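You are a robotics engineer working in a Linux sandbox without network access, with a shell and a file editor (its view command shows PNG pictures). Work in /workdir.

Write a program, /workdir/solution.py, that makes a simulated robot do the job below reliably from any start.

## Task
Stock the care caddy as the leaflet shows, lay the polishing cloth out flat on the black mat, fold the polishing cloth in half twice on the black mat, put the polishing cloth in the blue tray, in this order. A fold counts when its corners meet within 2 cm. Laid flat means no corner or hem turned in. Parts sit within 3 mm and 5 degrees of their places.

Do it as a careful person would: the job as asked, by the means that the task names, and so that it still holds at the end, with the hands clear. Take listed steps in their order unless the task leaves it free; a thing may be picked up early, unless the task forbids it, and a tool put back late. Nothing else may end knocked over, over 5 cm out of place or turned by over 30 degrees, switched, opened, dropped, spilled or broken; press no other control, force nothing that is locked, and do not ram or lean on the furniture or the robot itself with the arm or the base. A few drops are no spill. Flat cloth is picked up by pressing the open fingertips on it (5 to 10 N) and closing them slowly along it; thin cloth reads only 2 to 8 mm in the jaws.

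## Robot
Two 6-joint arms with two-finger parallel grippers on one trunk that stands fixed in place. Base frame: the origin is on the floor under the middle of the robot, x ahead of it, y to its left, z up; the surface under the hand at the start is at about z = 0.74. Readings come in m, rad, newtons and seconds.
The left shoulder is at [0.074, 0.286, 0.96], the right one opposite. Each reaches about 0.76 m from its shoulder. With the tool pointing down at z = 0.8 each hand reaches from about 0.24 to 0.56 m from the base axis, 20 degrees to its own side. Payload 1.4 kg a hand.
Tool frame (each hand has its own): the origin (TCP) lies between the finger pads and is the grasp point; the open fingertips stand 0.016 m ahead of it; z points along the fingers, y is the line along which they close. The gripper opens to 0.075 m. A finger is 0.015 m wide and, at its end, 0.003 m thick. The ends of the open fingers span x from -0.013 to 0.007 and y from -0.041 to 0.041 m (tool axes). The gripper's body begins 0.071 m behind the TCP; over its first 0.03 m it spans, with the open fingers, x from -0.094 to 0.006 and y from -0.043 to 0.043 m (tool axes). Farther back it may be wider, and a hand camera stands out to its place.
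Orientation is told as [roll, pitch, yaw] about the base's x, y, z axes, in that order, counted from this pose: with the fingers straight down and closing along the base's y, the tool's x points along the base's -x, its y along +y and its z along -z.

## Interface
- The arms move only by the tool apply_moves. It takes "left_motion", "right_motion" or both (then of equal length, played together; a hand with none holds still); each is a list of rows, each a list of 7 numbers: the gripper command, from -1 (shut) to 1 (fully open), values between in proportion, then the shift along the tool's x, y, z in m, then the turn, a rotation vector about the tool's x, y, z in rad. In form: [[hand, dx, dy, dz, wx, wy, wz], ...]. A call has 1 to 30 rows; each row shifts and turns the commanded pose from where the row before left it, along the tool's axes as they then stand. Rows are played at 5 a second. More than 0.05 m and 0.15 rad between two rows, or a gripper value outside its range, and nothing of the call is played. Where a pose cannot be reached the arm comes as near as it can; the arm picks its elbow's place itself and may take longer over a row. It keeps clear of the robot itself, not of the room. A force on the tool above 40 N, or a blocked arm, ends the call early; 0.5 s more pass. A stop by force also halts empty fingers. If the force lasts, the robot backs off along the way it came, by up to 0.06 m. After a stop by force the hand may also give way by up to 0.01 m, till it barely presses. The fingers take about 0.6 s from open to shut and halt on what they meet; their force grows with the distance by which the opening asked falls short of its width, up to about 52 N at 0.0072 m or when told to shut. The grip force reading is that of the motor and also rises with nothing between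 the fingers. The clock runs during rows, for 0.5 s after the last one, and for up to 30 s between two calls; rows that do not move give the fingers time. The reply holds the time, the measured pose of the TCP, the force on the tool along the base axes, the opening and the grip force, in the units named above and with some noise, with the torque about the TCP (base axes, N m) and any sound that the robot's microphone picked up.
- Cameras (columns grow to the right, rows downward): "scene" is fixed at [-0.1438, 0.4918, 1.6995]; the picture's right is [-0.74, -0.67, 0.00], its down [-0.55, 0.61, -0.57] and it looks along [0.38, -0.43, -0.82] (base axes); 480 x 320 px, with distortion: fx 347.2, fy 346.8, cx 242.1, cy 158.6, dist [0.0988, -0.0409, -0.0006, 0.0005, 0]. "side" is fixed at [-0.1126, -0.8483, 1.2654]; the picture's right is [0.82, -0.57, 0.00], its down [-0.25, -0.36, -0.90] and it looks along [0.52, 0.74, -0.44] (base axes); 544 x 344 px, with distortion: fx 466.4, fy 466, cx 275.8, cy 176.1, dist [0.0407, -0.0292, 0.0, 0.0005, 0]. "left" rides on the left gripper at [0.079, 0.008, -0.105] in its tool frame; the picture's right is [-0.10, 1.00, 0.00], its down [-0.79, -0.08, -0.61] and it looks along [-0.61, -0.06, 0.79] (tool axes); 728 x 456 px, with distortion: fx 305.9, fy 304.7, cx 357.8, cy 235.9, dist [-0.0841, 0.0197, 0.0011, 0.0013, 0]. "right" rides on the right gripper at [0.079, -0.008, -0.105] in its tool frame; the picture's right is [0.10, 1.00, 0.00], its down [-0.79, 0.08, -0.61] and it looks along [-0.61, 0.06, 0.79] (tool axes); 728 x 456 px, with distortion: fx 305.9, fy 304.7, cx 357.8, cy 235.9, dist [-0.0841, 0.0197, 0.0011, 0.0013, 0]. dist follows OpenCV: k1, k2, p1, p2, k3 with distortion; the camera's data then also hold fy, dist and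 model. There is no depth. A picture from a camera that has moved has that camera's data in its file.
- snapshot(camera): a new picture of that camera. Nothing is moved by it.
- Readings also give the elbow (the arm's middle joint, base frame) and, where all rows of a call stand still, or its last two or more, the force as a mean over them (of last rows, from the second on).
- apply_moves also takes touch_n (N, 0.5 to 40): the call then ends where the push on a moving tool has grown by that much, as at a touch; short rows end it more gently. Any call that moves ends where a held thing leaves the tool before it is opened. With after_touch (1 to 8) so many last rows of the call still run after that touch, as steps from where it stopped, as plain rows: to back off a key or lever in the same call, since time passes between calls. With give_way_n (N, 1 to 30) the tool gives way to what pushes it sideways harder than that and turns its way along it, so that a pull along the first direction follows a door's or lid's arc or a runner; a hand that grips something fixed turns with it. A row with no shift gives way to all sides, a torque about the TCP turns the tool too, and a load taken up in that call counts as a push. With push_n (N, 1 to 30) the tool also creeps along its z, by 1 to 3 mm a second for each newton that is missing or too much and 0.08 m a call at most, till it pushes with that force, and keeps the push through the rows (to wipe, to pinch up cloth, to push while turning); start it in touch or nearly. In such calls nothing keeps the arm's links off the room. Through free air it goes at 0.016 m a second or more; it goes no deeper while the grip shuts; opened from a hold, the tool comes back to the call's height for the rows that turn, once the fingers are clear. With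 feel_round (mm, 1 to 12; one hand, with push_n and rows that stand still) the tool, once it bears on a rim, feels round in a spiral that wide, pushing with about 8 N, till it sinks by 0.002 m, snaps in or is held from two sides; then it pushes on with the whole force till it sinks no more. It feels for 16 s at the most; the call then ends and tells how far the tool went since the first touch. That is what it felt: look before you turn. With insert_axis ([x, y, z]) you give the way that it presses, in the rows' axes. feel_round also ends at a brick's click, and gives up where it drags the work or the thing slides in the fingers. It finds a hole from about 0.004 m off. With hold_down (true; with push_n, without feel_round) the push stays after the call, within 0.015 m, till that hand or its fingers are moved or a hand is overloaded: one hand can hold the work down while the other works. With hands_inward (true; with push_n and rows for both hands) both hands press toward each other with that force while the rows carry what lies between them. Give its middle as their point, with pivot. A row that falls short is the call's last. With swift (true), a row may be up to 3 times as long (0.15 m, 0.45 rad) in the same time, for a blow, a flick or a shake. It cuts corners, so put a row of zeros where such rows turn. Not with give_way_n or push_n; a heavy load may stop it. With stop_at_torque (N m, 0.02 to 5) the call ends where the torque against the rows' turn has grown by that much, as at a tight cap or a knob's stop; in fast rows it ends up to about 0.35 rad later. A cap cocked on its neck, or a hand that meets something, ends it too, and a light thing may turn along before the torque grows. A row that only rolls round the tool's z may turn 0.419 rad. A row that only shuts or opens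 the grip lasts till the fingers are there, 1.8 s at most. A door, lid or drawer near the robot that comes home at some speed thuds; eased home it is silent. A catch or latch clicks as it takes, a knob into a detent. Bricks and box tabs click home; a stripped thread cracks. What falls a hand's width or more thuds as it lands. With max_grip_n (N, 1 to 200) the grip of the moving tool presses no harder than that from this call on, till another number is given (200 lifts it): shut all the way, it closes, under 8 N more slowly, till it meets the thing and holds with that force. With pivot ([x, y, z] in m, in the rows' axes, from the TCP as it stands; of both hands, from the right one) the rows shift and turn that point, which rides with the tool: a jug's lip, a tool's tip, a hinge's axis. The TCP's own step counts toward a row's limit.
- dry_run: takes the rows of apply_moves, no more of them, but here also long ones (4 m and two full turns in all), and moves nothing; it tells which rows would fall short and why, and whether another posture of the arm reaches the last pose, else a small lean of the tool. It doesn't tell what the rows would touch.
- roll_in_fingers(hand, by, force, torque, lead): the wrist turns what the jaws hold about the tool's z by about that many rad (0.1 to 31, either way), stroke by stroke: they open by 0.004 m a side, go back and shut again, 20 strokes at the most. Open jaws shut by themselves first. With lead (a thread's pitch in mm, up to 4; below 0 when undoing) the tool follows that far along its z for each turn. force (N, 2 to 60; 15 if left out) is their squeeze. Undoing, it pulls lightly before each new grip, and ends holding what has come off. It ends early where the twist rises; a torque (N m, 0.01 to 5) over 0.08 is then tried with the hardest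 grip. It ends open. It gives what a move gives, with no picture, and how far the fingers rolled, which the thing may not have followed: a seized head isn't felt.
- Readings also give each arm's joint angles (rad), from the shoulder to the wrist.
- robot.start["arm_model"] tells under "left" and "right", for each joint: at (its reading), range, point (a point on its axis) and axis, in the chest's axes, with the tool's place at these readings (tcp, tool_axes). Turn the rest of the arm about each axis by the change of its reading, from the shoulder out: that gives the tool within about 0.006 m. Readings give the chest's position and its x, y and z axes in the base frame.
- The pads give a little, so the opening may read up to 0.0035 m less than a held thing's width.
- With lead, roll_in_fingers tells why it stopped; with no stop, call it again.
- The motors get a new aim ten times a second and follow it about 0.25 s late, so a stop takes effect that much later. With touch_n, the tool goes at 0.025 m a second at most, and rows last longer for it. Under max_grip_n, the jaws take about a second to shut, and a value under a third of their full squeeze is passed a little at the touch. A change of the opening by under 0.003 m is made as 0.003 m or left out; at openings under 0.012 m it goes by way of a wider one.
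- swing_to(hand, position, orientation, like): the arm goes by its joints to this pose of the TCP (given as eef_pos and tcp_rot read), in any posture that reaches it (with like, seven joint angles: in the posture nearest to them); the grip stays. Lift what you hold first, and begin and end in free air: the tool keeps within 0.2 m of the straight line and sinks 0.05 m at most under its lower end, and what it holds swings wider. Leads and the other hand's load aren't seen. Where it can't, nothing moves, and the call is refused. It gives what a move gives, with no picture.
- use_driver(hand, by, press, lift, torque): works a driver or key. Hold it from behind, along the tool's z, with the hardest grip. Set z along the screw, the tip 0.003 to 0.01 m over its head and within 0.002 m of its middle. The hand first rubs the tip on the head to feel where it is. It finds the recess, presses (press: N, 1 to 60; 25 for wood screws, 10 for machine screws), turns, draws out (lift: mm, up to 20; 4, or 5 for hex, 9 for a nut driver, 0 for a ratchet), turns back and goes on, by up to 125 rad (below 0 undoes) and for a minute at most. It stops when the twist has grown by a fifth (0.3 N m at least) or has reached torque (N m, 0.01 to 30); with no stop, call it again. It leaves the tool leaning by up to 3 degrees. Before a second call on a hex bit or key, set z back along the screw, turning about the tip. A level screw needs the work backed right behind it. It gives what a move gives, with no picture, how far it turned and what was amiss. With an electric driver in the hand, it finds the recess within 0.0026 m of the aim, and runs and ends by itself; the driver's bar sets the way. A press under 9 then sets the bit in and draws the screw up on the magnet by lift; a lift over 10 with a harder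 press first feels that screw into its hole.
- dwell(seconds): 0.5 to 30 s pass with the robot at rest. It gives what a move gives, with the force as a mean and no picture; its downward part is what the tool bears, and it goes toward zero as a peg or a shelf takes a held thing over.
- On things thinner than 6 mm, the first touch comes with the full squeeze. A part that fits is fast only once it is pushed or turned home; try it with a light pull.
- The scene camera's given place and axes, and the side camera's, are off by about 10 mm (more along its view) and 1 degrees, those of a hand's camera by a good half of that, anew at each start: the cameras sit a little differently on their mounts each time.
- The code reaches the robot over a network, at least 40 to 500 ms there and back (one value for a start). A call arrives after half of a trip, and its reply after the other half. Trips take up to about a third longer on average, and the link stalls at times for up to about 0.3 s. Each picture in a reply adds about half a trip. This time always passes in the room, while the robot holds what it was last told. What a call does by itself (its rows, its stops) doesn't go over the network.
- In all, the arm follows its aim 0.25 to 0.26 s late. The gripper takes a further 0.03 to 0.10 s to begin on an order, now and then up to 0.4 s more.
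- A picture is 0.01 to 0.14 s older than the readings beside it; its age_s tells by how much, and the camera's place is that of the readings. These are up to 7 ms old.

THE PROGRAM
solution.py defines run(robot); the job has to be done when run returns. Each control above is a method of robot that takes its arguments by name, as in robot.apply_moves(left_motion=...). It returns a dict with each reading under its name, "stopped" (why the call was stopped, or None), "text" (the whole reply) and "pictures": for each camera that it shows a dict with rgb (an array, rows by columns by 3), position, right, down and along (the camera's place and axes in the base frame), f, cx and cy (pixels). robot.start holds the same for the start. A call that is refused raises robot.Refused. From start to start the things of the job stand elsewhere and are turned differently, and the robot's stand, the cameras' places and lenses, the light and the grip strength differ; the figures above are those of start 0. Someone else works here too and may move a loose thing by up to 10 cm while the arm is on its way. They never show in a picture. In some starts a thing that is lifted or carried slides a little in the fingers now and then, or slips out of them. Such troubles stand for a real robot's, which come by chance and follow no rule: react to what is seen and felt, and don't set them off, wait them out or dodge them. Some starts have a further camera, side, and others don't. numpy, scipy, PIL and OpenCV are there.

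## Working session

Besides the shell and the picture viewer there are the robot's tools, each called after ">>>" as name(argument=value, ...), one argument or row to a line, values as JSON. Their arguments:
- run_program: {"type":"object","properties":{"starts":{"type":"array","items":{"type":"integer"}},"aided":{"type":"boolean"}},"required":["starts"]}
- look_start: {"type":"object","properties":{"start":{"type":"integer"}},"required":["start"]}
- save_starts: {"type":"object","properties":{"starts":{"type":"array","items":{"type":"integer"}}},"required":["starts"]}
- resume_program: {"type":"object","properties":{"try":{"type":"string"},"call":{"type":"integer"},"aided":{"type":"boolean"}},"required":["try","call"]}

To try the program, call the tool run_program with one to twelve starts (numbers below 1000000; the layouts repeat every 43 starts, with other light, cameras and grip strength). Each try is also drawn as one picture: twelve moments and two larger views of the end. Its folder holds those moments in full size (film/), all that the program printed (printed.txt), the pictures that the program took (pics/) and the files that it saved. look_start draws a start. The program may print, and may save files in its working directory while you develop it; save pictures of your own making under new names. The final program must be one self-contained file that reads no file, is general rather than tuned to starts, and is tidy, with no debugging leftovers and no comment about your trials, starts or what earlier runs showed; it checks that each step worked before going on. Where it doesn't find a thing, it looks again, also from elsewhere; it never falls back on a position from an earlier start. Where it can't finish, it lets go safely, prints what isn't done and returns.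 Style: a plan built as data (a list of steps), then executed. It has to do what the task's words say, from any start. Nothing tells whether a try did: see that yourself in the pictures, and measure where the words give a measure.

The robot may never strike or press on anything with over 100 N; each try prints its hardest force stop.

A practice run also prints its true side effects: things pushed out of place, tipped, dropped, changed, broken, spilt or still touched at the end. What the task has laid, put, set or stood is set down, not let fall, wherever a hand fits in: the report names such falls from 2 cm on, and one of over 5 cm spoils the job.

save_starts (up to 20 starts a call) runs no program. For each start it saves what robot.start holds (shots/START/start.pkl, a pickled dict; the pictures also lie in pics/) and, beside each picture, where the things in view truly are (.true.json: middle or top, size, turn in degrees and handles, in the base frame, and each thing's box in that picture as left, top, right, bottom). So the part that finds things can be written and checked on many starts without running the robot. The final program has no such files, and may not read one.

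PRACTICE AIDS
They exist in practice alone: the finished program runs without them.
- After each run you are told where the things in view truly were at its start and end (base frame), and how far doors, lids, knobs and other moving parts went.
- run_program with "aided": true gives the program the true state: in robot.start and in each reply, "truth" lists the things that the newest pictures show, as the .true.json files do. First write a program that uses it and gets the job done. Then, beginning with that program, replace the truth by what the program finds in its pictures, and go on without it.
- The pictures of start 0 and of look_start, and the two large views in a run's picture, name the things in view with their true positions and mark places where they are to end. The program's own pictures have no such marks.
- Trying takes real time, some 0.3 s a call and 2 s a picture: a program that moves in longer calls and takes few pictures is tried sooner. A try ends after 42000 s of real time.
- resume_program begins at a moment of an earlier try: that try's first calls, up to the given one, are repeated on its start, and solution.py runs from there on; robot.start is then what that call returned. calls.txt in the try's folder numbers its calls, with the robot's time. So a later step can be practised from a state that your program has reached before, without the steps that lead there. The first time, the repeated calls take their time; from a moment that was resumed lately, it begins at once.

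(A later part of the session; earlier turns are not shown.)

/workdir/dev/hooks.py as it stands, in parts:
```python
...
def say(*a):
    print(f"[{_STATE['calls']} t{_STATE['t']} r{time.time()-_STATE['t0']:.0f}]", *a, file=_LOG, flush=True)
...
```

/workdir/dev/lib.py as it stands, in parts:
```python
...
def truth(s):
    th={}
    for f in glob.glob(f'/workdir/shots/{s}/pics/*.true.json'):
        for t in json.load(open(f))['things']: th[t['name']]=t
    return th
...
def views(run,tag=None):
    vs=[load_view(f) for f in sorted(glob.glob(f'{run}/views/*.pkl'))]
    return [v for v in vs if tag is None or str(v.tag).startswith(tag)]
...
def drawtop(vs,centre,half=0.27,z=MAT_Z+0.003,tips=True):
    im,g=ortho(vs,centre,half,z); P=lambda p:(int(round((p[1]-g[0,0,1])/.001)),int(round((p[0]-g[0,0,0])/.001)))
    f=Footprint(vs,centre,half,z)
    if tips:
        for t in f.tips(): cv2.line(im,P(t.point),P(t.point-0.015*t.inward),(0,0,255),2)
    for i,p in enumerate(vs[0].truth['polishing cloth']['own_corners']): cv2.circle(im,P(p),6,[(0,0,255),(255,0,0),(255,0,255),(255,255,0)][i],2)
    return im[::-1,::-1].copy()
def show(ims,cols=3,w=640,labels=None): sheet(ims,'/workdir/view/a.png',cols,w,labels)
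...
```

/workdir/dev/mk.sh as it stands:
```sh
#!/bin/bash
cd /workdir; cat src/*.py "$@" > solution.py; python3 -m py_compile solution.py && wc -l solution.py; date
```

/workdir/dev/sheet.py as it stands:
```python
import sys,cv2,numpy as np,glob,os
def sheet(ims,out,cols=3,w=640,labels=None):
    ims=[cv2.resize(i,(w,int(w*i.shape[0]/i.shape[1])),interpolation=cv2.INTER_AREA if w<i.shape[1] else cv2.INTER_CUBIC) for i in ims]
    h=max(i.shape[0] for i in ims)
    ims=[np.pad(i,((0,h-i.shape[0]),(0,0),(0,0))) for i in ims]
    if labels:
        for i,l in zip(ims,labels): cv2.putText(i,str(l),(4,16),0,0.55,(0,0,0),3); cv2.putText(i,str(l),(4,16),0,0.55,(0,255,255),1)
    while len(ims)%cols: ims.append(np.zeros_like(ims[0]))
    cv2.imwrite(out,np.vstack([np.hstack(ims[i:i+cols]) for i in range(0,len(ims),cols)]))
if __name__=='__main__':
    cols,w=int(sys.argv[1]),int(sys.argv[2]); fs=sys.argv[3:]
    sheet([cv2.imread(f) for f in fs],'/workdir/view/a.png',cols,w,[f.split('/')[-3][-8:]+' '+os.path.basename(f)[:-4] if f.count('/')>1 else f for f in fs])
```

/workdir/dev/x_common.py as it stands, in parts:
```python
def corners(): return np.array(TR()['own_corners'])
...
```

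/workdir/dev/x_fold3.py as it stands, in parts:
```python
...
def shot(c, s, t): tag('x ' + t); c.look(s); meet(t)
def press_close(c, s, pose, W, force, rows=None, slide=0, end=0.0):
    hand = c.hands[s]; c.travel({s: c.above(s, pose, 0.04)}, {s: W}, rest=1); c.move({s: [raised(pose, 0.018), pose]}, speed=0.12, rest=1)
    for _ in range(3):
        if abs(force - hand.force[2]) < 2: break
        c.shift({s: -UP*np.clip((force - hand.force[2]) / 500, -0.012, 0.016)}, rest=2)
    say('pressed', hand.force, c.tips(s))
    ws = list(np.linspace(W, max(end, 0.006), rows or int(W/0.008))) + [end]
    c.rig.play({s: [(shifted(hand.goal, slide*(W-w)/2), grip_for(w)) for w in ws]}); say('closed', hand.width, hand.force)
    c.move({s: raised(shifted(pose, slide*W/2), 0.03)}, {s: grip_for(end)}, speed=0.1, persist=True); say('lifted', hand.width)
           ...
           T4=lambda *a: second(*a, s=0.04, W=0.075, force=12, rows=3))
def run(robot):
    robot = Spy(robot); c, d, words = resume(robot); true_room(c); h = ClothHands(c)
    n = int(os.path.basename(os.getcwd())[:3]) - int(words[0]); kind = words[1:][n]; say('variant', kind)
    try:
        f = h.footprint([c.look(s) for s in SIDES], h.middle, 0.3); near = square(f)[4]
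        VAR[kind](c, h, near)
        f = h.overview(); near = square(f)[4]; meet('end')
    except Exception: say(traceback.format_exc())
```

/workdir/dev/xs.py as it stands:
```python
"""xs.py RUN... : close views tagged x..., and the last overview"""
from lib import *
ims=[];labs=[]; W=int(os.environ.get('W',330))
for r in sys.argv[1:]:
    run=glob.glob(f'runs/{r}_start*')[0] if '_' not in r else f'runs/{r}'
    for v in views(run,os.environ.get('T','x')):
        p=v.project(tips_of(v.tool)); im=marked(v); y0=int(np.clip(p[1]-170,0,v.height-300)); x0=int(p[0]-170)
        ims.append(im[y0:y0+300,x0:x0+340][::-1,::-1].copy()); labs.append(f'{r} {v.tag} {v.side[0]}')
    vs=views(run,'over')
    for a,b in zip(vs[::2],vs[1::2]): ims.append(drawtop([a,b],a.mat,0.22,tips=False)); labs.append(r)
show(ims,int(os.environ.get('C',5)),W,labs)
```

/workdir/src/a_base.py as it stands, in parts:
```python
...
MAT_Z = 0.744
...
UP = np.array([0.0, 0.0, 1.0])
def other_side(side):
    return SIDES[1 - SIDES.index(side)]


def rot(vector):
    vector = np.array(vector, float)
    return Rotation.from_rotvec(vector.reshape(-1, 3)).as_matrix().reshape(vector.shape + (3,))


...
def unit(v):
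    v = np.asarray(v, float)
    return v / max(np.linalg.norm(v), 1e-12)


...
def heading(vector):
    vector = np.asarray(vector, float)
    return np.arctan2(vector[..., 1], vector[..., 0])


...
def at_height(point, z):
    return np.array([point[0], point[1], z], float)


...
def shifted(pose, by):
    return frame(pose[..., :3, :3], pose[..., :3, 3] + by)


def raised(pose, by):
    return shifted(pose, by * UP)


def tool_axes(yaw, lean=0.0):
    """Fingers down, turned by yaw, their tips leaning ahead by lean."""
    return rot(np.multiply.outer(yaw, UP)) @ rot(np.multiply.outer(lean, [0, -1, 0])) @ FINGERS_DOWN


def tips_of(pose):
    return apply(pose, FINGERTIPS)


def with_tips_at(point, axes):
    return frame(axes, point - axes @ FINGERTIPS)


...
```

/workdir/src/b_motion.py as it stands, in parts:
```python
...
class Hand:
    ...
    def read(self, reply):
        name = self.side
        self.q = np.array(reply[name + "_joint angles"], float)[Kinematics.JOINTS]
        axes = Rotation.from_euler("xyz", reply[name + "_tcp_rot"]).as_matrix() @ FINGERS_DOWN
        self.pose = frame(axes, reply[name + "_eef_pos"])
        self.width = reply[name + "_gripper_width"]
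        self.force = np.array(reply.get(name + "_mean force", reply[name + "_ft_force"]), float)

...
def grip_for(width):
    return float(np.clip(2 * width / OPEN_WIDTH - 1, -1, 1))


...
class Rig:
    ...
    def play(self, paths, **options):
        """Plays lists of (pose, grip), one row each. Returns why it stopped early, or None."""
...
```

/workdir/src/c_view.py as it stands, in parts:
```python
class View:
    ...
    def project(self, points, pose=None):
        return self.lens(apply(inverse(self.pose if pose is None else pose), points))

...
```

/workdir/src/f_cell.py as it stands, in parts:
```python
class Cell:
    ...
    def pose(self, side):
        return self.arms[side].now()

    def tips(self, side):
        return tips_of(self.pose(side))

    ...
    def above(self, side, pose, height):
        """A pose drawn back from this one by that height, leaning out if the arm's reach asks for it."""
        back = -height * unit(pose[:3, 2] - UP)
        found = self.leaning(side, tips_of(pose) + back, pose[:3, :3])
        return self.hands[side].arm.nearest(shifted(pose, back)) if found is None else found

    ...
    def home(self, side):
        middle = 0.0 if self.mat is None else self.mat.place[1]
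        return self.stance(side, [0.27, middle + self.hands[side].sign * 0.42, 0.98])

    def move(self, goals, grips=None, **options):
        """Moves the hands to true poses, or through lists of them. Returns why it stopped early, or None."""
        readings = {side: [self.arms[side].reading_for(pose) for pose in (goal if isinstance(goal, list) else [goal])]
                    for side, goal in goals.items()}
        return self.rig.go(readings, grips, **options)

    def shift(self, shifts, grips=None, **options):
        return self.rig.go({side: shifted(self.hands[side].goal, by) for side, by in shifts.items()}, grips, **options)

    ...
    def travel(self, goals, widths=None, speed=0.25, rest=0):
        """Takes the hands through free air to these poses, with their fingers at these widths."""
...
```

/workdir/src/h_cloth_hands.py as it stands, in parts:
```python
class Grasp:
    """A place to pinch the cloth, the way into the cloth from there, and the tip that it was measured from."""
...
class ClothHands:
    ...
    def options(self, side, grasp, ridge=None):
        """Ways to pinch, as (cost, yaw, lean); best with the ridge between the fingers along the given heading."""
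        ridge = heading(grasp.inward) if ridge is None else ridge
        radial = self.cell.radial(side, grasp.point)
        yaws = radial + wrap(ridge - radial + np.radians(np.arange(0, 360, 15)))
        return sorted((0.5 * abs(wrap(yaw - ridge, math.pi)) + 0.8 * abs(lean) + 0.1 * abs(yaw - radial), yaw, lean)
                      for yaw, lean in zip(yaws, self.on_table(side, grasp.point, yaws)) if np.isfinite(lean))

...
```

>>> resume_program(
  try="runs/020_start8",
  call=97,
  aided=true,
)

```text
start 8: the program ran to its end; ended at 192 s after 20 calls; force stops 0; side effects: none; picture: runs/029_start8/film.png
truly, at the start (base frame, m): floor oil bottle middle [0.314, -0.403, 0.79], turned -117.0 degrees; beeswax jar middle [0.422, -0.539, 0.76], turned 117.0 degrees; felt buffer middle [0.393, -0.356, 0.764], turned 5.0 degrees; light stain pot middle [0.314, -0.329, 0.763], turned 89.0 degrees; dark stain pot middle [0.355, -0.461, 0.763], turned -173.0 degrees; polishing cloth middle [0.61, 0.236, 0.764], its own corners [[0.577, 0.231, 0.741], [0.613, 0.154, 0.741], [0.541, 0.197, 0.779], [0.698, 0.308, 0.741]], 18% lying open; black mat top [0.453, -0.07, 0.744], turned -90.0 degrees; tray top [0.41, 0.253, 0.744], turned -87.0 degrees; care caddy middle [0.523, -0.395, 0.753], turned -90.0 degrees; blue tray middle [0.41, 0.253, 0.75], turned -87.0 degrees
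truly, at the end (base frame, m): floor oil bottle middle [0.314, -0.403, 0.79], turned -117.0 degrees; beeswax jar middle [0.422, -0.539, 0.76], turned 117.0 degrees; felt buffer middle [0.393, -0.356, 0.764], turned 5.0 degrees; light stain pot middle [0.314, -0.329, 0.763], turned 89.0 degrees; dark stain pot middle [0.355, -0.461, 0.763], turned -173.0 degrees; polishing cloth middle [0.374, -0.015, 0.751], its own corners [[0.42, -0.074, 0.784], [0.405, -0.095, 0.745], [0.355, -0.107, 0.751], [0.386, -0.095, 0.773]], 28% lying open; black mat top [0.453, -0.07, 0.744], turned -90.0 degrees; tray top [0.41, 0.253, 0.744], turned -87.0 degrees; blue tray middle [0.41, 0.253, 0.75], turned -87.0 degrees; care caddy middle [0.523, -0.395, 0.753], turned -90.0 degrees
```

>>> resume_program(
  try="runs/020_start8",
  call=97,
  aided=true,
)

```text
start 8: the program ran to its end; ended at 210 s after 30 calls; force stops 0; side effects: none; picture: runs/030_start8/film.png
truly, at the start (base frame, m): floor oil bottle middle [0.314, -0.403, 0.79], turned -117.0 degrees; beeswax jar middle [0.422, -0.539, 0.76], turned 117.0 degrees; felt buffer middle [0.393, -0.356, 0.764], turned 5.0 degrees; light stain pot middle [0.314, -0.329, 0.763], turned 89.0 degrees; dark stain pot middle [0.355, -0.461, 0.763], turned -173.0 degrees; polishing cloth middle [0.61, 0.236, 0.764], its own corners [[0.577, 0.231, 0.741], [0.613, 0.154, 0.741], [0.541, 0.197, 0.779], [0.698, 0.308, 0.741]], 18% lying open; black mat top [0.453, -0.07, 0.744], turned -90.0 degrees; tray top [0.41, 0.253, 0.744], turned -87.0 degrees; care caddy middle [0.523, -0.395, 0.753], turned -90.0 degrees; blue tray middle [0.41, 0.253, 0.75], turned -87.0 degrees
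truly, at the end (base frame, m): floor oil bottle middle [0.314, -0.403, 0.79], turned -117.0 degrees; beeswax jar middle [0.422, -0.539, 0.76], turned 117.0 degrees; felt buffer middle [0.393, -0.356, 0.764], turned 5.0 degrees; light stain pot middle [0.314, -0.329, 0.763], turned 89.0 degrees; dark stain pot middle [0.355, -0.461, 0.763], turned -173.0 degrees; polishing cloth middle [0.399, 0.012, 0.75], its own corners [[0.454, -0.032, 0.77], [0.442, -0.068, 0.745], [0.469, -0.072, 0.753], [0.455, -0.056, 0.758]], 29% lying open; black mat top [0.453, -0.07, 0.744], turned -90.0 degrees; tray top [0.41, 0.253, 0.744], turned -87.0 degrees; blue tray middle [0.41, 0.253, 0.75], turned -87.0 degrees; care caddy middle [0.523, -0.395, 0.753], turned -90.0 degrees
```

>>> resume_program(
  try="runs/020_start8",
  call=97,
  aided=true,
)

```text
start 8: the program ran to its end; ended at 198 s after 21 calls; force stops 0; side effects: none; picture: runs/031_start8/film.png
truly, at the start (base frame, m): floor oil bottle middle [0.314, -0.403, 0.79], turned -117.0 degrees; beeswax jar middle [0.422, -0.539, 0.76], turned 117.0 degrees; felt buffer middle [0.393, -0.356, 0.764], turned 5.0 degrees; light stain pot middle [0.314, -0.329, 0.763], turned 89.0 degrees; dark stain pot middle [0.355, -0.461, 0.763], turned -173.0 degrees; polishing cloth middle [0.61, 0.236, 0.764], its own corners [[0.577, 0.231, 0.741], [0.613, 0.154, 0.741], [0.541, 0.197, 0.779], [0.698, 0.308, 0.741]], 18% lying open; black mat top [0.453, -0.07, 0.744], turned -90.0 degrees; tray top [0.41, 0.253, 0.744], turned -87.0 degrees; care caddy middle [0.523, -0.395, 0.753], turned -90.0 degrees; blue tray middle [0.41, 0.253, 0.75], turned -87.0 degrees
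truly, at the end (base frame, m): floor oil bottle middle [0.314, -0.403, 0.79], turned -117.0 degrees; beeswax jar middle [0.422, -0.539, 0.76], turned 117.0 degrees; felt buffer middle [0.393, -0.356, 0.764], turned 5.0 degrees; light stain pot middle [0.314, -0.329, 0.763], turned 89.0 degrees; dark stain pot middle [0.355, -0.461, 0.763], turned -173.0 degrees; polishing cloth middle [0.396, -0.001, 0.75], its own corners [[0.456, -0.052, 0.77], [0.427, -0.07, 0.746], [0.442, -0.089, 0.753], [0.439, -0.091, 0.761]], 27% lying open; black mat top [0.453, -0.07, 0.744], turned -90.0 degrees; tray top [0.41, 0.253, 0.744], turned -87.0 degrees; blue tray middle [0.41, 0.253, 0.75], turned -87.0 degrees; care caddy middle [0.523, -0.395, 0.753], turned -90.0 degrees
```

```bash
cd /workdir; for r in 028 029 030 031; do grep -v "OVER" runs/${r}_start8/log.txt | cut -d']' -f2- | cut -c1-170; done; C=6 W=300 ./py dev/xs.py 028 029 030 031
```

```text
 variant T1
    box 0.155 0.295 fill 0.924 [0.002 0.009 0.01  0.011]
 pressed [-1.92 -2.95 16.16] [ 0.408 -0.072  0.748]
    note apply_moves {} {'stopped': 'stopped in row 4 (right hand): the held thing left the tool; the commanded pose is now the measured one', 'stopped in row 4 (right ha
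 closed 0.034 [-0.85 -1.51 18.51]
 lifted 0.0025
 MEET pinched {'21': 24, '30': 41} 0.44 top 0.792 [[483,-150,765],[459,50,753],[483,53,745],[478,-191,751]]
 MEET low {'21': 24, '30': 37} 0.37 top 0.832 [[493,-126,762],[466,28,753],[490,30,745],[487,-163,752]]
 MEET top {'10': 44, '20': 26, '21': 24, '30': 24, '31': 26, '32': 2} 0.1 top 0.947 [[480,-202,832],[463,-161,802],[483,-176,792],[483,-178,793]]
 MEET held {'10': 55, '20': 42, '21': 54, '30': 40, '31': 55, '32': 3} 0.24 top 0.782 [[496,-51,766],[442,-63,745],[487,-93,750],[490,-91,754]]
    box 0.168 0.158 fill 0.825 [0.022 0.017 0.017 0.024]
 MEET end {'10': 56, '20': 48, '21': 53, '30': 46, '31': 54, '32': 2} 0.28 top 0.77 [[494,-35,766],[441,-55,745],[487,-83,750],[489,-81,754]]
 variant T2
    box 0.155 0.295 fill 0.924 [0.002 0.009 0.01  0.011]
 pressed [ 0.1 -1.9  6.8] [ 0.344 -0.072  0.75 ]
 closed 0.0025 [ 0.65 -0.15  6.6 ]
 lifted 0.0023
 MEET pinched {'21': 34, '30': 19} 0.46 top 0.789 [[437,-183,766],[411,71,756],[445,77,745],[439,-202,751]]
 MEET low {'21': 33, '30': 15} 0.39 top 0.829 [[431,-171,762],[406,56,755],[439,62,745],[429,-186,750]]
 MEET top {'20': 83, '21': 27, '30': 67, '31': 31, '32': 19} 0.13 top 0.945 [[366,-225,805],[418,-144,782],[391,-145,745],[394,-164,768]]
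 MEET held {'10': 27, '20': 61, '21': 46, '30': 38, '31': 18, '32': 28} 0.26 top 0.785 [[425,-88,785],[412,-112,745],[366,-104,745],[394,-111,780]]
    box 0.182 0.148 fill 0.831 [0.018 0.029 0.018 0.036]
 MEET end {'10': 25, '20': 72, '21': 51, '30': 39, '31': 19, '32': 33} 0.28 top 0.784 [[420,-74,784],[405,-95,745],[355,-107,751],[386,-95,773]]
 variant T3
    box 0.155 0.295 fill 0.924 [0.002 0.009 0.01  0.011]
 pressed [ 0.1 -1.6  6.6] [ 0.344 -0.072  0.75 ]
 closed 0.0037 [ 0.62 -0.07  6.25]
 lifted 0.0037
 MEET pinched {'21': 33, '30': 16} 0.41 top 0.793 [[431,-183,766],[411,56,758],[444,59,745],[433,-199,750]]
 MEET ridge {'21': 32, '30': 17} 0.42 top 0.788 [[429,-180,767],[412,55,758],[444,59,745],[430,-197,750]]
 pressed [-0.71 -0.39  5.57] [ 0.392 -0.071  0.749]
 closed 0.0087 [ 0.08 -0.06  7.28]
 lifted 0.0085
 MEET again {'21': 30, '30': 21} 0.31 top 0.822 [[436,-142,765],[422,18,756],[451,28,745],[439,-163,754]]
 MEET low {'21': 30, '30': 10} 0.25 top 0.858 [[448,-122,764],[427,11,750],[456,20,745],[451,-132,746]]
 MEET top {'10': 46, '20': 29, '21': 34, '30': 22, '31': 26, '32': 13} 0.08 top 0.971 [[449,-205,854],[443,-159,822],[468,-183,815],[455,-183,830]]
 MEET held {'10': 36, '20': 44, '21': 28, '30': 24, '31': 17, '32': 21} 0.22 top 0.799 [[451,-45,770],[443,-81,745],[471,-85,752],[456,-69,758]]
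    box 0.155 0.156 fill 0.936 [0.005 0.005 0.013 0.011]
 MEET end {'10': 37, '20': 42, '21': 27, '30': 24, '31': 17, '32': 21} 0.29 top 0.77 [[454,-32,770],[442,-68,745],[469,-72,753],[455,-56,758]]
 variant T4
    box 0.155 0.295 fill 0.924 [0.002 0.009 0.01  0.011]
 pressed [-0.61 -2.33 10.72] [ 0.372 -0.072  0.749]
 closed 0.0044 [-0.71 -1.17 11.51]
 lifted 0.0041
 MEET pinched {'21': 30, '30': 23} 0.4 top 0.798 [[456,-169,764],[433,44,756],[463,47,745],[456,-193,752]]
 MEET low {'21': 31, '30': 19} 0.32 top 0.837 [[458,-151,760],[431,20,757],[462,23,745],[453,-170,752]]
 MEET top {'10': 60, '20': 43, '21': 23, '30': 20, '31': 40, '32': 23} 0.1 top 0.952 [[446,-222,830],[424,-166,800],[444,-179,790],[443,-202,794]]
 MEET held {'10': 32, '20': 24, '21': 22, '30': 37, '31': 26, '32': 13} 0.24 top 0.782 [[464,-69,772],[434,-81,748],[454,-91,757],[448,-103,768]]
    box 0.147 0.161 fill 0.890 [0.004 0.015 0.018 0.016]
 MEET end {'10': 34, '20': 39, '21': 24, '30': 42, '31': 24, '32': 3} 0.27 top 0.773 [[456,-52,770],[427,-70,746],[442,-89,753],[439,-91,761]]
```

View /workdir/view/a.png

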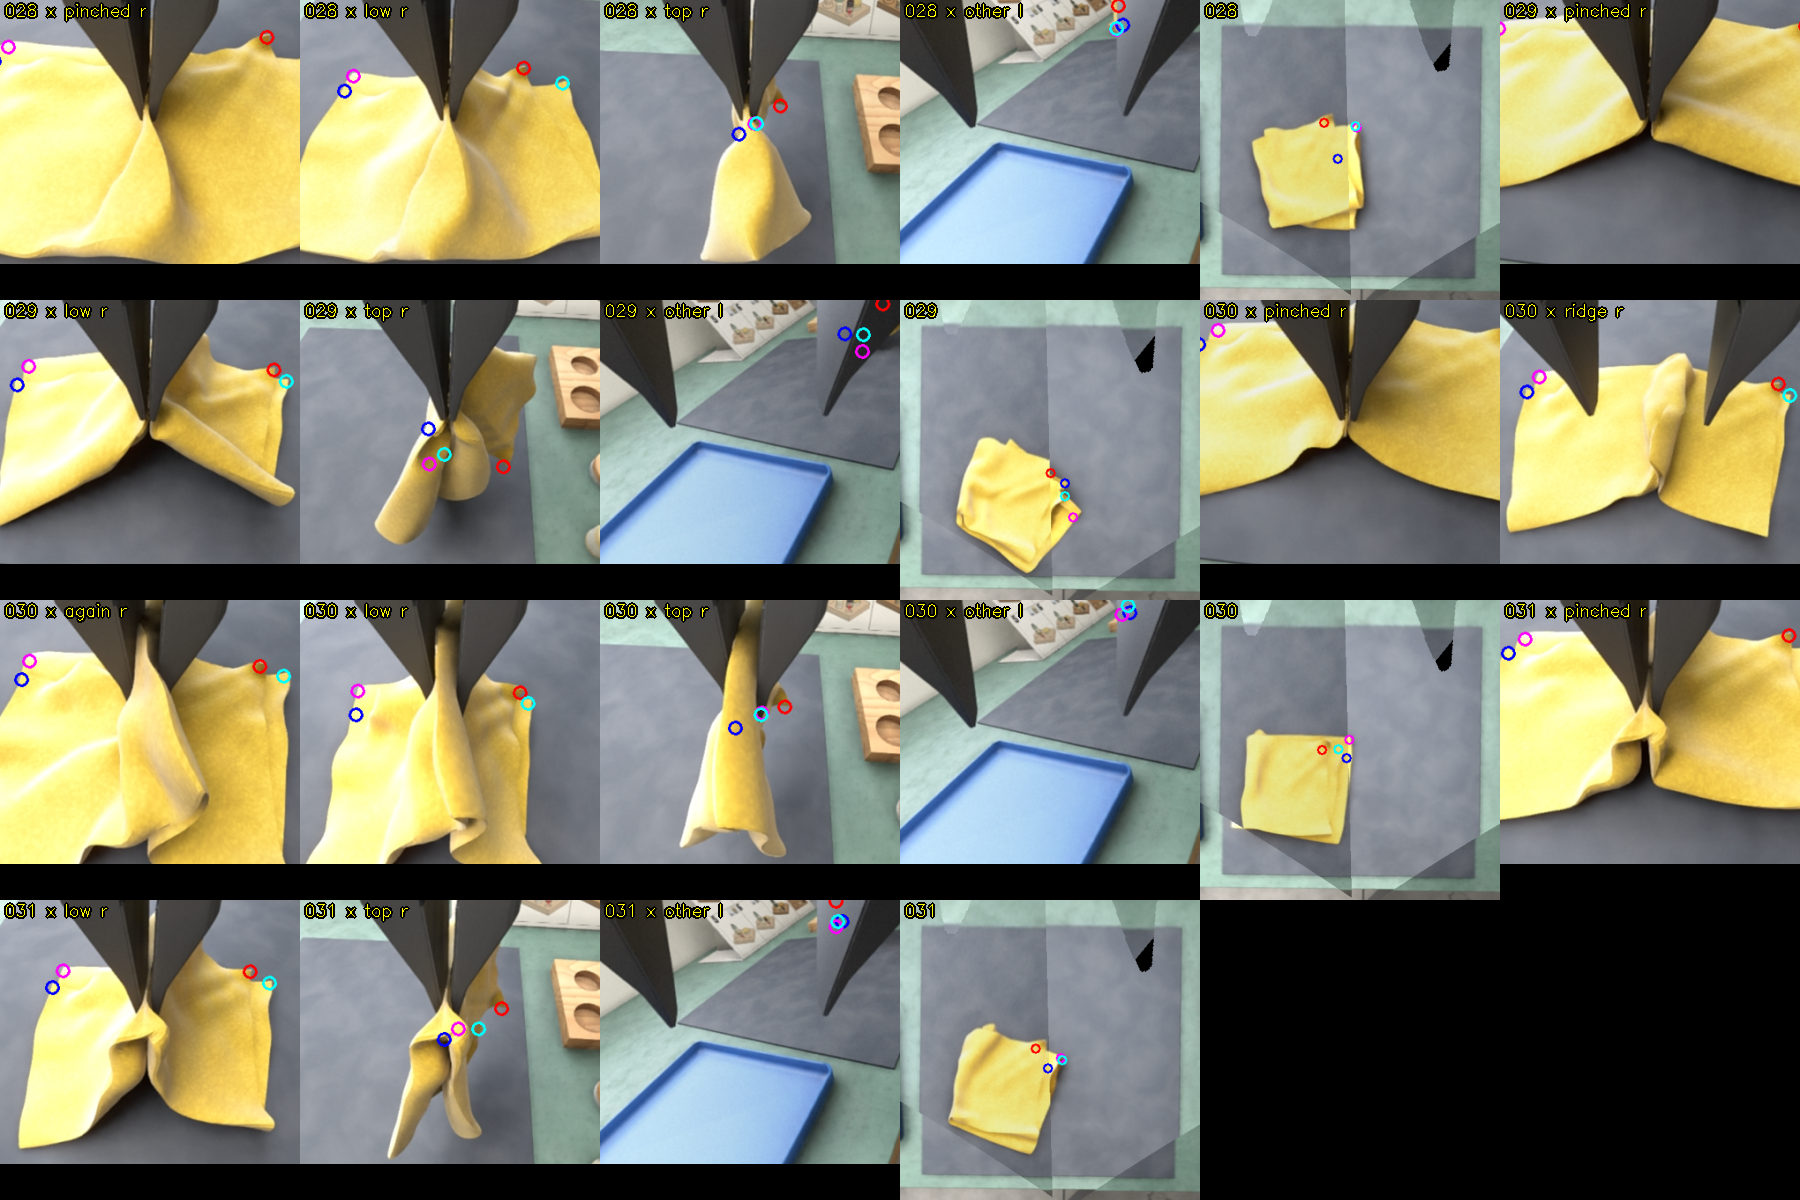

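```bash
cd /workdir; cat > dev/t.py <<'E'
from lib import *
ims=[];labs=[]
for s,n in ((8,81),(31,67),(11,61),(1,78),(6,77),(9,113)):
    vs=[v for v in views(f'runs/012_start{s}','over') if abs(int(v.name[:3])-n)<=1]
    k=np.array(vs[-1].truth['polishing cloth']['own_corners']); print(s,vs[0].mat[:2],((k-at_height(vs[0].mat,MAT_Z))*1000).round().tolist(),[round(np.linalg.norm(k[i]-k[i-1]),3) for i in range(4)])
    ims.append(drawtop(vs,vs[0].mat,0.24,tips=False)); labs.append(str(s))
    for i in np.argsort(-k[:,2])[:2]:
        v=min(vs,key=lambda v:np.linalg.norm(v.pose[:3,3]-k[i])+v.hidden[tuple(np.clip(v.project(k[i])[::-1].astype(int),0,[455,727]))]); p=np.clip(v.project(k[i]).astype(int),50,[677,405])
        ims.append(cv2.resize(v.rgb[p[1]-50:p[1]+50,p[0]-50:p[0]+50][::-1,::-1,::-1],(480,480),interpolation=cv2.INTER_CUBIC)); labs.append(f'{s} c{i} {k[i,2]}')
show(ims,6,300,labs)
E
./py dev/t.py
```

```text
8 [ 0.4545 -0.0732] [[98.0, -147.0, 17.0], [120.0, 128.0, 8.0], [-164.0, 147.0, 5.0], [-173.0, -132.0, 9.0]] [np.float64(0.272), np.float64(0.276), np.float64(0.285), np.float64(0.279)]
31 [0.498  0.0739] [[-143.0, 129.0, 1.0], [-145.0, -158.0, 1.0], [141.0, -145.0, 2.0], [130.0, 131.0, 1.0]] [np.float64(0.273), np.float64(0.287), np.float64(0.286), np.float64(0.276)]
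11 [0.4071 0.0804] [[97.0, -142.0, 3.0], [72.0, 136.0, 1.0], [-178.0, 112.0, 1.0], [-176.0, -167.0, 5.0]] [np.float64(0.274), np.float64(0.279), np.float64(0.251), np.float64(0.279)]
1 [ 0.4586 -0.0232] [[101.0, 178.0, 10.0], [-167.0, 157.0, 13.0], [-166.0, -115.0, 6.0], [116.0, -102.0, 1.0]] [np.float64(0.281), np.float64(0.269), np.float64(0.272), np.float64(0.282)]
6 [ 0.3859 -0.063 ] [[-136.0, -121.0, 7.0], [134.0, -108.0, 15.0], [132.0, 172.0, 4.0], [-140.0, 157.0, 3.0]] [np.float64(0.278), np.float64(0.27), np.float64(0.28), np.float64(0.272)]
9 [ 0.4005 -0.1194] [[117.0, -126.0, 6.0], [104.0, 141.0, 1.0], [-160.0, 160.0, 6.0], [-160.0, -114.0, 4.0]] [np.float64(0.277), np.float64(0.267), np.float64(0.265), np.float64(0.274)]
```

View /workdir/view/a.png

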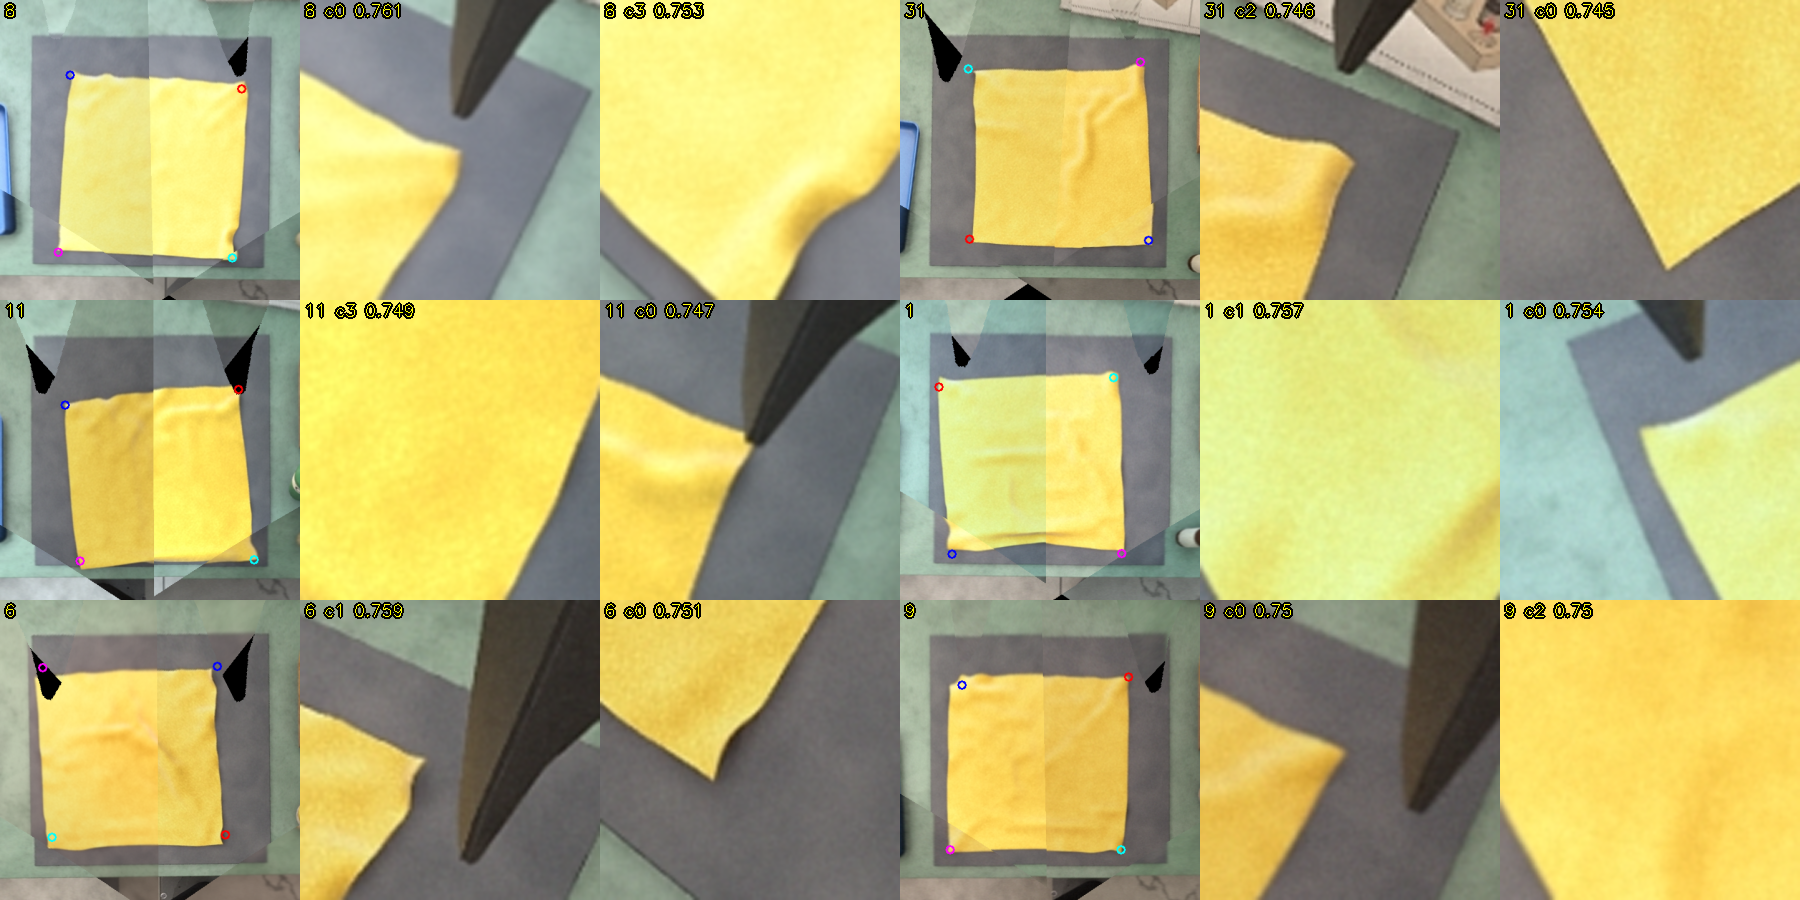

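```bash
cd /workdir; python3 - <<'E'
s=open('dev/x_fold3.py').read()
head=s[:s.index('def press_close')]
tail=s[s.index('def run(robot)'):]
open('dev/x_lib.py','w').write(head+tail)
E
cat > dev/x_iron.py <<'E'

def press(c, s, pose, W, force):
    hand = c.hands[s]; c.travel({s: c.above(s, pose, 0.04)}, {s: W}, rest=1); f0 = hand.force[2]; c.move({s: [raised(pose, 0.018), pose]}, speed=0.12, rest=1)
    for _ in range(3):
        if abs(force - hand.force[2]) < 1.5: break
        c.shift({s: -UP*np.clip((force - hand.force[2]) / 500, -0.012, 0.016)}, rest=2)
    say('pressed', f0, hand.force, c.tips(s))
def at_corner(c, h, i, depth, closing_along=True):
    k = corners(); inw = unit((k[(i+2) % 4] - k[i])*[1, 1, 0]); s = 'left' if k[i, 1] > h.middle[1] else 'right'
    p = at_height(k[i] + depth*inw, MAT_Z); _, yaw, lean = h.options(s, Grasp(p, inw), heading(inw) + math.pi/2*closing_along)[0]
    c.travel({other_side(s): c.home(other_side(s))}); say('corner', i, s, math.degrees(yaw), math.degrees(lean), math.degrees(heading(inw)))
    return s, inw, with_tips_at(p, tool_axes(yaw, lean))
def done(c, s, t):
    c.move({s: c.above(s, c.pose(s), 0.06)}, persist=True); shot(c, s, t)
def tap(c, h, i, depth=0.008, force=10):
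    s, inw, pose = at_corner(c, h, i, depth); press(c, s, pose, 0.0, force); shot(c, s, 'down'); c.rig.robot.dwell(seconds=1.5); done(c, s, 'tap')
def unpinch(c, h, i, depth=0.04, force=6, tilt=0.0, W=0.06):
    s, inw, pose = at_corner(c, h, i, depth); pose = with_tips_at(tips_of(pose), rot(tilt*np.cross(UP, inw)) @ pose[:3, :3])
    press(c, s, pose, 0.0, force); shot(c, s, 'down'); hand = c.hands[s]; y = pose[:3, 1]*np.sign(pose[:3, 1] @ -inw)
    c.rig.play({s: [(shifted(hand.goal, w/2*y), grip_for(w)) for w in np.linspace(0.008, W, 7)]}); shot(c, s, 'open'); done(c, s, 'unpinch')
def wipe(c, h, i, depth=0.05, force=3, W=0.0):
    s, inw, pose = at_corner(c, h, i, depth, False); o = other_side(s); k = corners(); p = at_height(k[(i+2) % 4] - 0.1*inw, MAT_Z)
    _, yaw, lean = h.options(o, Grasp(p, X), 0.0)[0]; press(c, o, with_tips_at(p, tool_axes(yaw, lean)), 0.04, 12)
    press(c, s, pose, W, force); shot(c, s, 'down'); c.shift({s: -(depth+0.015)*inw}, speed=0.05); shot(c, s, 'out'); done(c, s, 'wipe'); c.move({o: c.above(o, c.pose(o), 0.06)})
VAR = dict(I1=lambda c, h, n: [tap(c, h, 0), tap(c, h, 1, 0.02), unpinch(c, h, 3)],
           I2=lambda c, h, n: [unpinch(c, h, 0), unpinch(c, h, 1, tilt=0.06)],
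           I3=lambda c, h, n: [wipe(c, h, 0), wipe(c, h, 1, W=0.015)],
           J1=lambda c, h, n: [unpinch(c, h, 1, 0.03, tilt=0.05), unpinch(c, h, 0, 0.03, tilt=0.05)],
           J2=lambda c, h, n: [wipe(c, h, 1, 0.04)])
E
echo "012_start8 81 32 I1 I2 I3" > dev/resume.txt; dev/mk.sh dev/hooks.py dev/x_common.py dev/x_lib.py dev/x_iron.py
```

```text
1492 solution.py
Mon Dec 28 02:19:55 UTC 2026
```

>>> resume_program(
  try="runs/012_start8",
  call=81,
  aided=true,
)

```text
start 8: the program ran to its end; ended at 187 s after 32 calls; force stops 0; side effects: none; picture: runs/032_start8/film.png
truly, at the start (base frame, m): floor oil bottle middle [0.314, -0.403, 0.79], turned -117.0 degrees; beeswax jar middle [0.422, -0.539, 0.76], turned 117.0 degrees; felt buffer middle [0.393, -0.356, 0.764], turned 5.0 degrees; light stain pot middle [0.314, -0.329, 0.763], turned 89.0 degrees; dark stain pot middle [0.355, -0.461, 0.763], turned -173.0 degrees; polishing cloth middle [0.61, 0.236, 0.764], its own corners [[0.577, 0.231, 0.741], [0.613, 0.154, 0.741], [0.541, 0.197, 0.779], [0.698, 0.308, 0.741]], 18% lying open; black mat top [0.453, -0.07, 0.744], turned -90.0 degrees; tray top [0.41, 0.253, 0.744], turned -87.0 degrees; care caddy middle [0.523, -0.395, 0.753], turned -90.0 degrees; blue tray middle [0.41, 0.253, 0.75], turned -87.0 degrees
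truly, at the end (base frame, m): floor oil bottle middle [0.314, -0.403, 0.79], turned -117.0 degrees; beeswax jar middle [0.422, -0.539, 0.76], turned 117.0 degrees; felt buffer middle [0.393, -0.356, 0.764], turned 5.0 degrees; light stain pot middle [0.314, -0.329, 0.763], turned 89.0 degrees; dark stain pot middle [0.355, -0.461, 0.763], turned -173.0 degrees; polishing cloth middle [0.399, -0.1, 0.745], its own corners [[0.522, -0.252, 0.758], [0.554, 0.026, 0.751], [0.27, 0.054, 0.749], [0.242, -0.228, 0.741]], 100% lying open; black mat top [0.453, -0.07, 0.744], turned -90.0 degrees; tray top [0.41, 0.253, 0.744], turned -87.0 degrees; blue tray middle [0.41, 0.253, 0.75], turned -87.0 degrees; care caddy middle [0.523, -0.395, 0.753], turned -90.0 degrees
```

>>> resume_program(
  try="runs/012_start8",
  call=81,
  aided=true,
)

```text
start 8: the program ran to its end; ended at 174 s after 25 calls; force stops 0; side effects: none; picture: runs/033_start8/film.png
truly, at the start (base frame, m): floor oil bottle middle [0.314, -0.403, 0.79], turned -117.0 degrees; beeswax jar middle [0.422, -0.539, 0.76], turned 117.0 degrees; felt buffer middle [0.393, -0.356, 0.764], turned 5.0 degrees; light stain pot middle [0.314, -0.329, 0.763], turned 89.0 degrees; dark stain pot middle [0.355, -0.461, 0.763], turned -173.0 degrees; polishing cloth middle [0.61, 0.236, 0.764], its own corners [[0.577, 0.231, 0.741], [0.613, 0.154, 0.741], [0.541, 0.197, 0.779], [0.698, 0.308, 0.741]], 18% lying open; black mat top [0.453, -0.07, 0.744], turned -90.0 degrees; tray top [0.41, 0.253, 0.744], turned -87.0 degrees; care caddy middle [0.523, -0.395, 0.753], turned -90.0 degrees; blue tray middle [0.41, 0.253, 0.75], turned -87.0 degrees
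truly, at the end (base frame, m): floor oil bottle middle [0.314, -0.403, 0.79], turned -117.0 degrees; beeswax jar middle [0.422, -0.539, 0.76], turned 117.0 degrees; felt buffer middle [0.393, -0.356, 0.764], turned 5.0 degrees; light stain pot middle [0.314, -0.329, 0.763], turned 89.0 degrees; dark stain pot middle [0.355, -0.461, 0.763], turned -173.0 degrees; polishing cloth middle [0.46, -0.112, 0.746], its own corners [[0.59, -0.258, 0.76], [0.609, 0.012, 0.753], [0.327, 0.039, 0.75], [0.315, -0.241, 0.753]], 98% lying open; black mat top [0.453, -0.07, 0.744], turned -90.0 degrees; tray top [0.41, 0.253, 0.744], turned -87.0 degrees; blue tray middle [0.41, 0.253, 0.75], turned -87.0 degrees; care caddy middle [0.523, -0.395, 0.753], turned -90.0 degrees
```

>>> resume_program(
  try="runs/012_start8",
  call=81,
  aided=true,
)

```text
start 8: the program ran to its end; ended at 184 s after 30 calls; force stops 0; side effects: none; picture: runs/034_start8/film.png
truly, at the start (base frame, m): floor oil bottle middle [0.314, -0.403, 0.79], turned -117.0 degrees; beeswax jar middle [0.422, -0.539, 0.76], turned 117.0 degrees; felt buffer middle [0.393, -0.356, 0.764], turned 5.0 degrees; light stain pot middle [0.314, -0.329, 0.763], turned 89.0 degrees; dark stain pot middle [0.355, -0.461, 0.763], turned -173.0 degrees; polishing cloth middle [0.61, 0.236, 0.764], its own corners [[0.577, 0.231, 0.741], [0.613, 0.154, 0.741], [0.541, 0.197, 0.779], [0.698, 0.308, 0.741]], 18% lying open; black mat top [0.453, -0.07, 0.744], turned -90.0 degrees; tray top [0.41, 0.253, 0.744], turned -87.0 degrees; care caddy middle [0.523, -0.395, 0.753], turned -90.0 degrees; blue tray middle [0.41, 0.253, 0.75], turned -87.0 degrees
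truly, at the end (base frame, m): floor oil bottle middle [0.314, -0.403, 0.79], turned -117.0 degrees; beeswax jar middle [0.422, -0.539, 0.76], turned 117.0 degrees; felt buffer middle [0.393, -0.356, 0.764], turned 5.0 degrees; light stain pot middle [0.314, -0.329, 0.763], turned 89.0 degrees; dark stain pot middle [0.355, -0.461, 0.763], turned -173.0 degrees; polishing cloth middle [0.432, -0.074, 0.746], its own corners [[0.563, -0.214, 0.757], [0.583, 0.059, 0.75], [0.307, 0.071, 0.75], [0.285, -0.207, 0.753]], 94% lying open; black mat top [0.453, -0.07, 0.744], turned -90.0 degrees; tray top [0.41, 0.253, 0.744], turned -87.0 degrees; blue tray middle [0.41, 0.253, 0.75], turned -87.0 degrees; care caddy middle [0.523, -0.395, 0.753], turned -90.0 degrees
```

```bash
cd /workdir; for r in 032 033 034; do grep -v "OVER" runs/${r}_start8/log.txt | cut -d']' -f2- | cut -c1-150; done; C=8 W=230 ./py dev/xs.py 032 033 034
```

```text
 variant I1
    box 0.289 0.287 fill 0.954 [0.005 0.005 0.008 0.002]
 corner 0 right 41.70603501215494 8.0 131.7060350121549
 pressed -0.7 [-0.8  -0.28  9.18] [ 0.548 -0.221  0.748]
 MEET down {} 0.98 top 0.754 [[557,-225,745],[574,55,752],[290,74,749],[281,-205,753]]
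 MEET tap {} 0.98 top 0.758 [[553,-223,758],[574,55,752],[290,74,749],[281,-205,753]]
 corner 1 left -48.4150472784642 24.000000000000004 -138.41504727846421
 pressed 0.6 [-2.51  1.56  9.93] [0.577 0.037 0.748]
 MEET down {} 0.98 top 0.759 [[552,-228,759],[591,47,745],[305,81,749],[279,-199,752]]
 MEET tap {} 0.98 top 0.757 [[555,-227,757],[581,52,751],[304,80,749],[279,-199,752]]
 corner 3 right -50.26915436848125 0.0 39.730845631518804
 pressed 0.1 [ 0.7 -0.7  5.6] [ 0.308 -0.18   0.748]
 MEET down {} 0.98 top 0.758 [[555,-227,757],[581,52,751],[304,80,750],[279,-196,755]]
 MEET open {} 1.0 top 0.758 [[523,-252,758],[554,26,751],[270,54,749],[241,-229,742]]
 MEET unpinch {} 1.0 top 0.758 [[522,-252,758],[554,26,751],[270,54,749],[242,-228,741]]
    box 0.287 0.291 fill 0.973 [0.007 0.004 0.006 0.003]
 MEET end {} 1.0 top 0.758 [[522,-252,758],[554,26,751],[270,54,749],[242,-228,741]]
 variant I2
    box 0.289 0.287 fill 0.954 [0.005 0.005 0.008 0.002]
 corner 0 right 41.70603501215497 0.0 131.7060350121549
 pressed 0.6 [-0.58  0.55  5.55] [ 0.526 -0.197  0.748]
 MEET down {} 0.98 top 0.762 [[552,-220,762],[574,55,752],[290,74,749],[281,-205,753]]
 MEET open {} 0.98 top 0.755 [[595,-261,755],[603,20,752],[320,38,750],[315,-241,753]]
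 MEET unpinch {} 0.97 top 0.759 [[591,-259,759],[603,20,752],[321,36,750],[315,-241,753]]
 corner 1 left -47.81555668421122 32.0 -137.8155566842112
 pressed -0.7 [-1.93  1.2   5.02] [ 0.582 -0.008  0.75 ]
 MEET down {} 0.98 top 0.76 [[590,-258,760],[611,13,755],[327,39,749],[315,-241,753]]
 MEET open {} 0.96 top 0.767 [[590,-258,760],[608,-1,753],[327,40,749],[315,-241,753]]
 MEET unpinch {} 0.98 top 0.76 [[590,-258,760],[609,12,753],[327,39,750],[315,-241,753]]
    box 0.288 0.292 fill 0.944 [0.006 0.005 0.015 0.002]
 MEET end {} 0.98 top 0.76 [[590,-258,760],[609,12,753],[327,39,750],[315,-241,753]]
 variant I3
    box 0.289 0.287 fill 0.954 [0.005 0.005 0.008 0.002]
 corner 0 right -48.29396498784506 0.0 131.7060350121549
 pressed -0.9 [-0.62  1.42 11.54] [0.356 0.001 0.749]
 pressed -0.2 [ 0.  -0.9  3.2] [ 0.52  -0.19   0.748]
 MEET down {} 0.98 top 0.761 [[552,-220,761],[574,55,752],[290,74,749],[281,-205,753]]
 MEET out {} 0.98 top 0.754 [[566,-233,745],[574,50,752],[291,74,749],[285,-208,753]]
 MEET wipe {} 0.98 top 0.756 [[560,-228,756],[574,50,752],[291,74,749],[285,-208,753]]
 corner 1 left 26.756359683307654 24.000000000000004 -138.24364031669236
 pressed 0.4 [-0.86 -2.43 12.14] [ 0.359 -0.147  0.748]
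 pressed 0.0 [-2.3  1.   2.2] [0.538 0.02  0.751]
 MEET down {} 0.98 top 0.756 [[560,-228,756],[575,50,753],[291,73,749],[285,-208,753]]
 MEET out {} 0.94 top 0.756 [[565,-213,756],[593,65,745],[312,75,750],[284,-205,751]]
 MEET wipe {} 0.94 top 0.756 [[563,-214,756],[583,59,750],[307,71,750],[285,-207,753]]
    box 0.288 0.290 fill 0.922 [0.003 0.012 0.003 0.014]
 MEET end {} 0.94 top 0.757 [[563,-214,757],[583,59,750],[307,71,750],[285,-207,753]]
```

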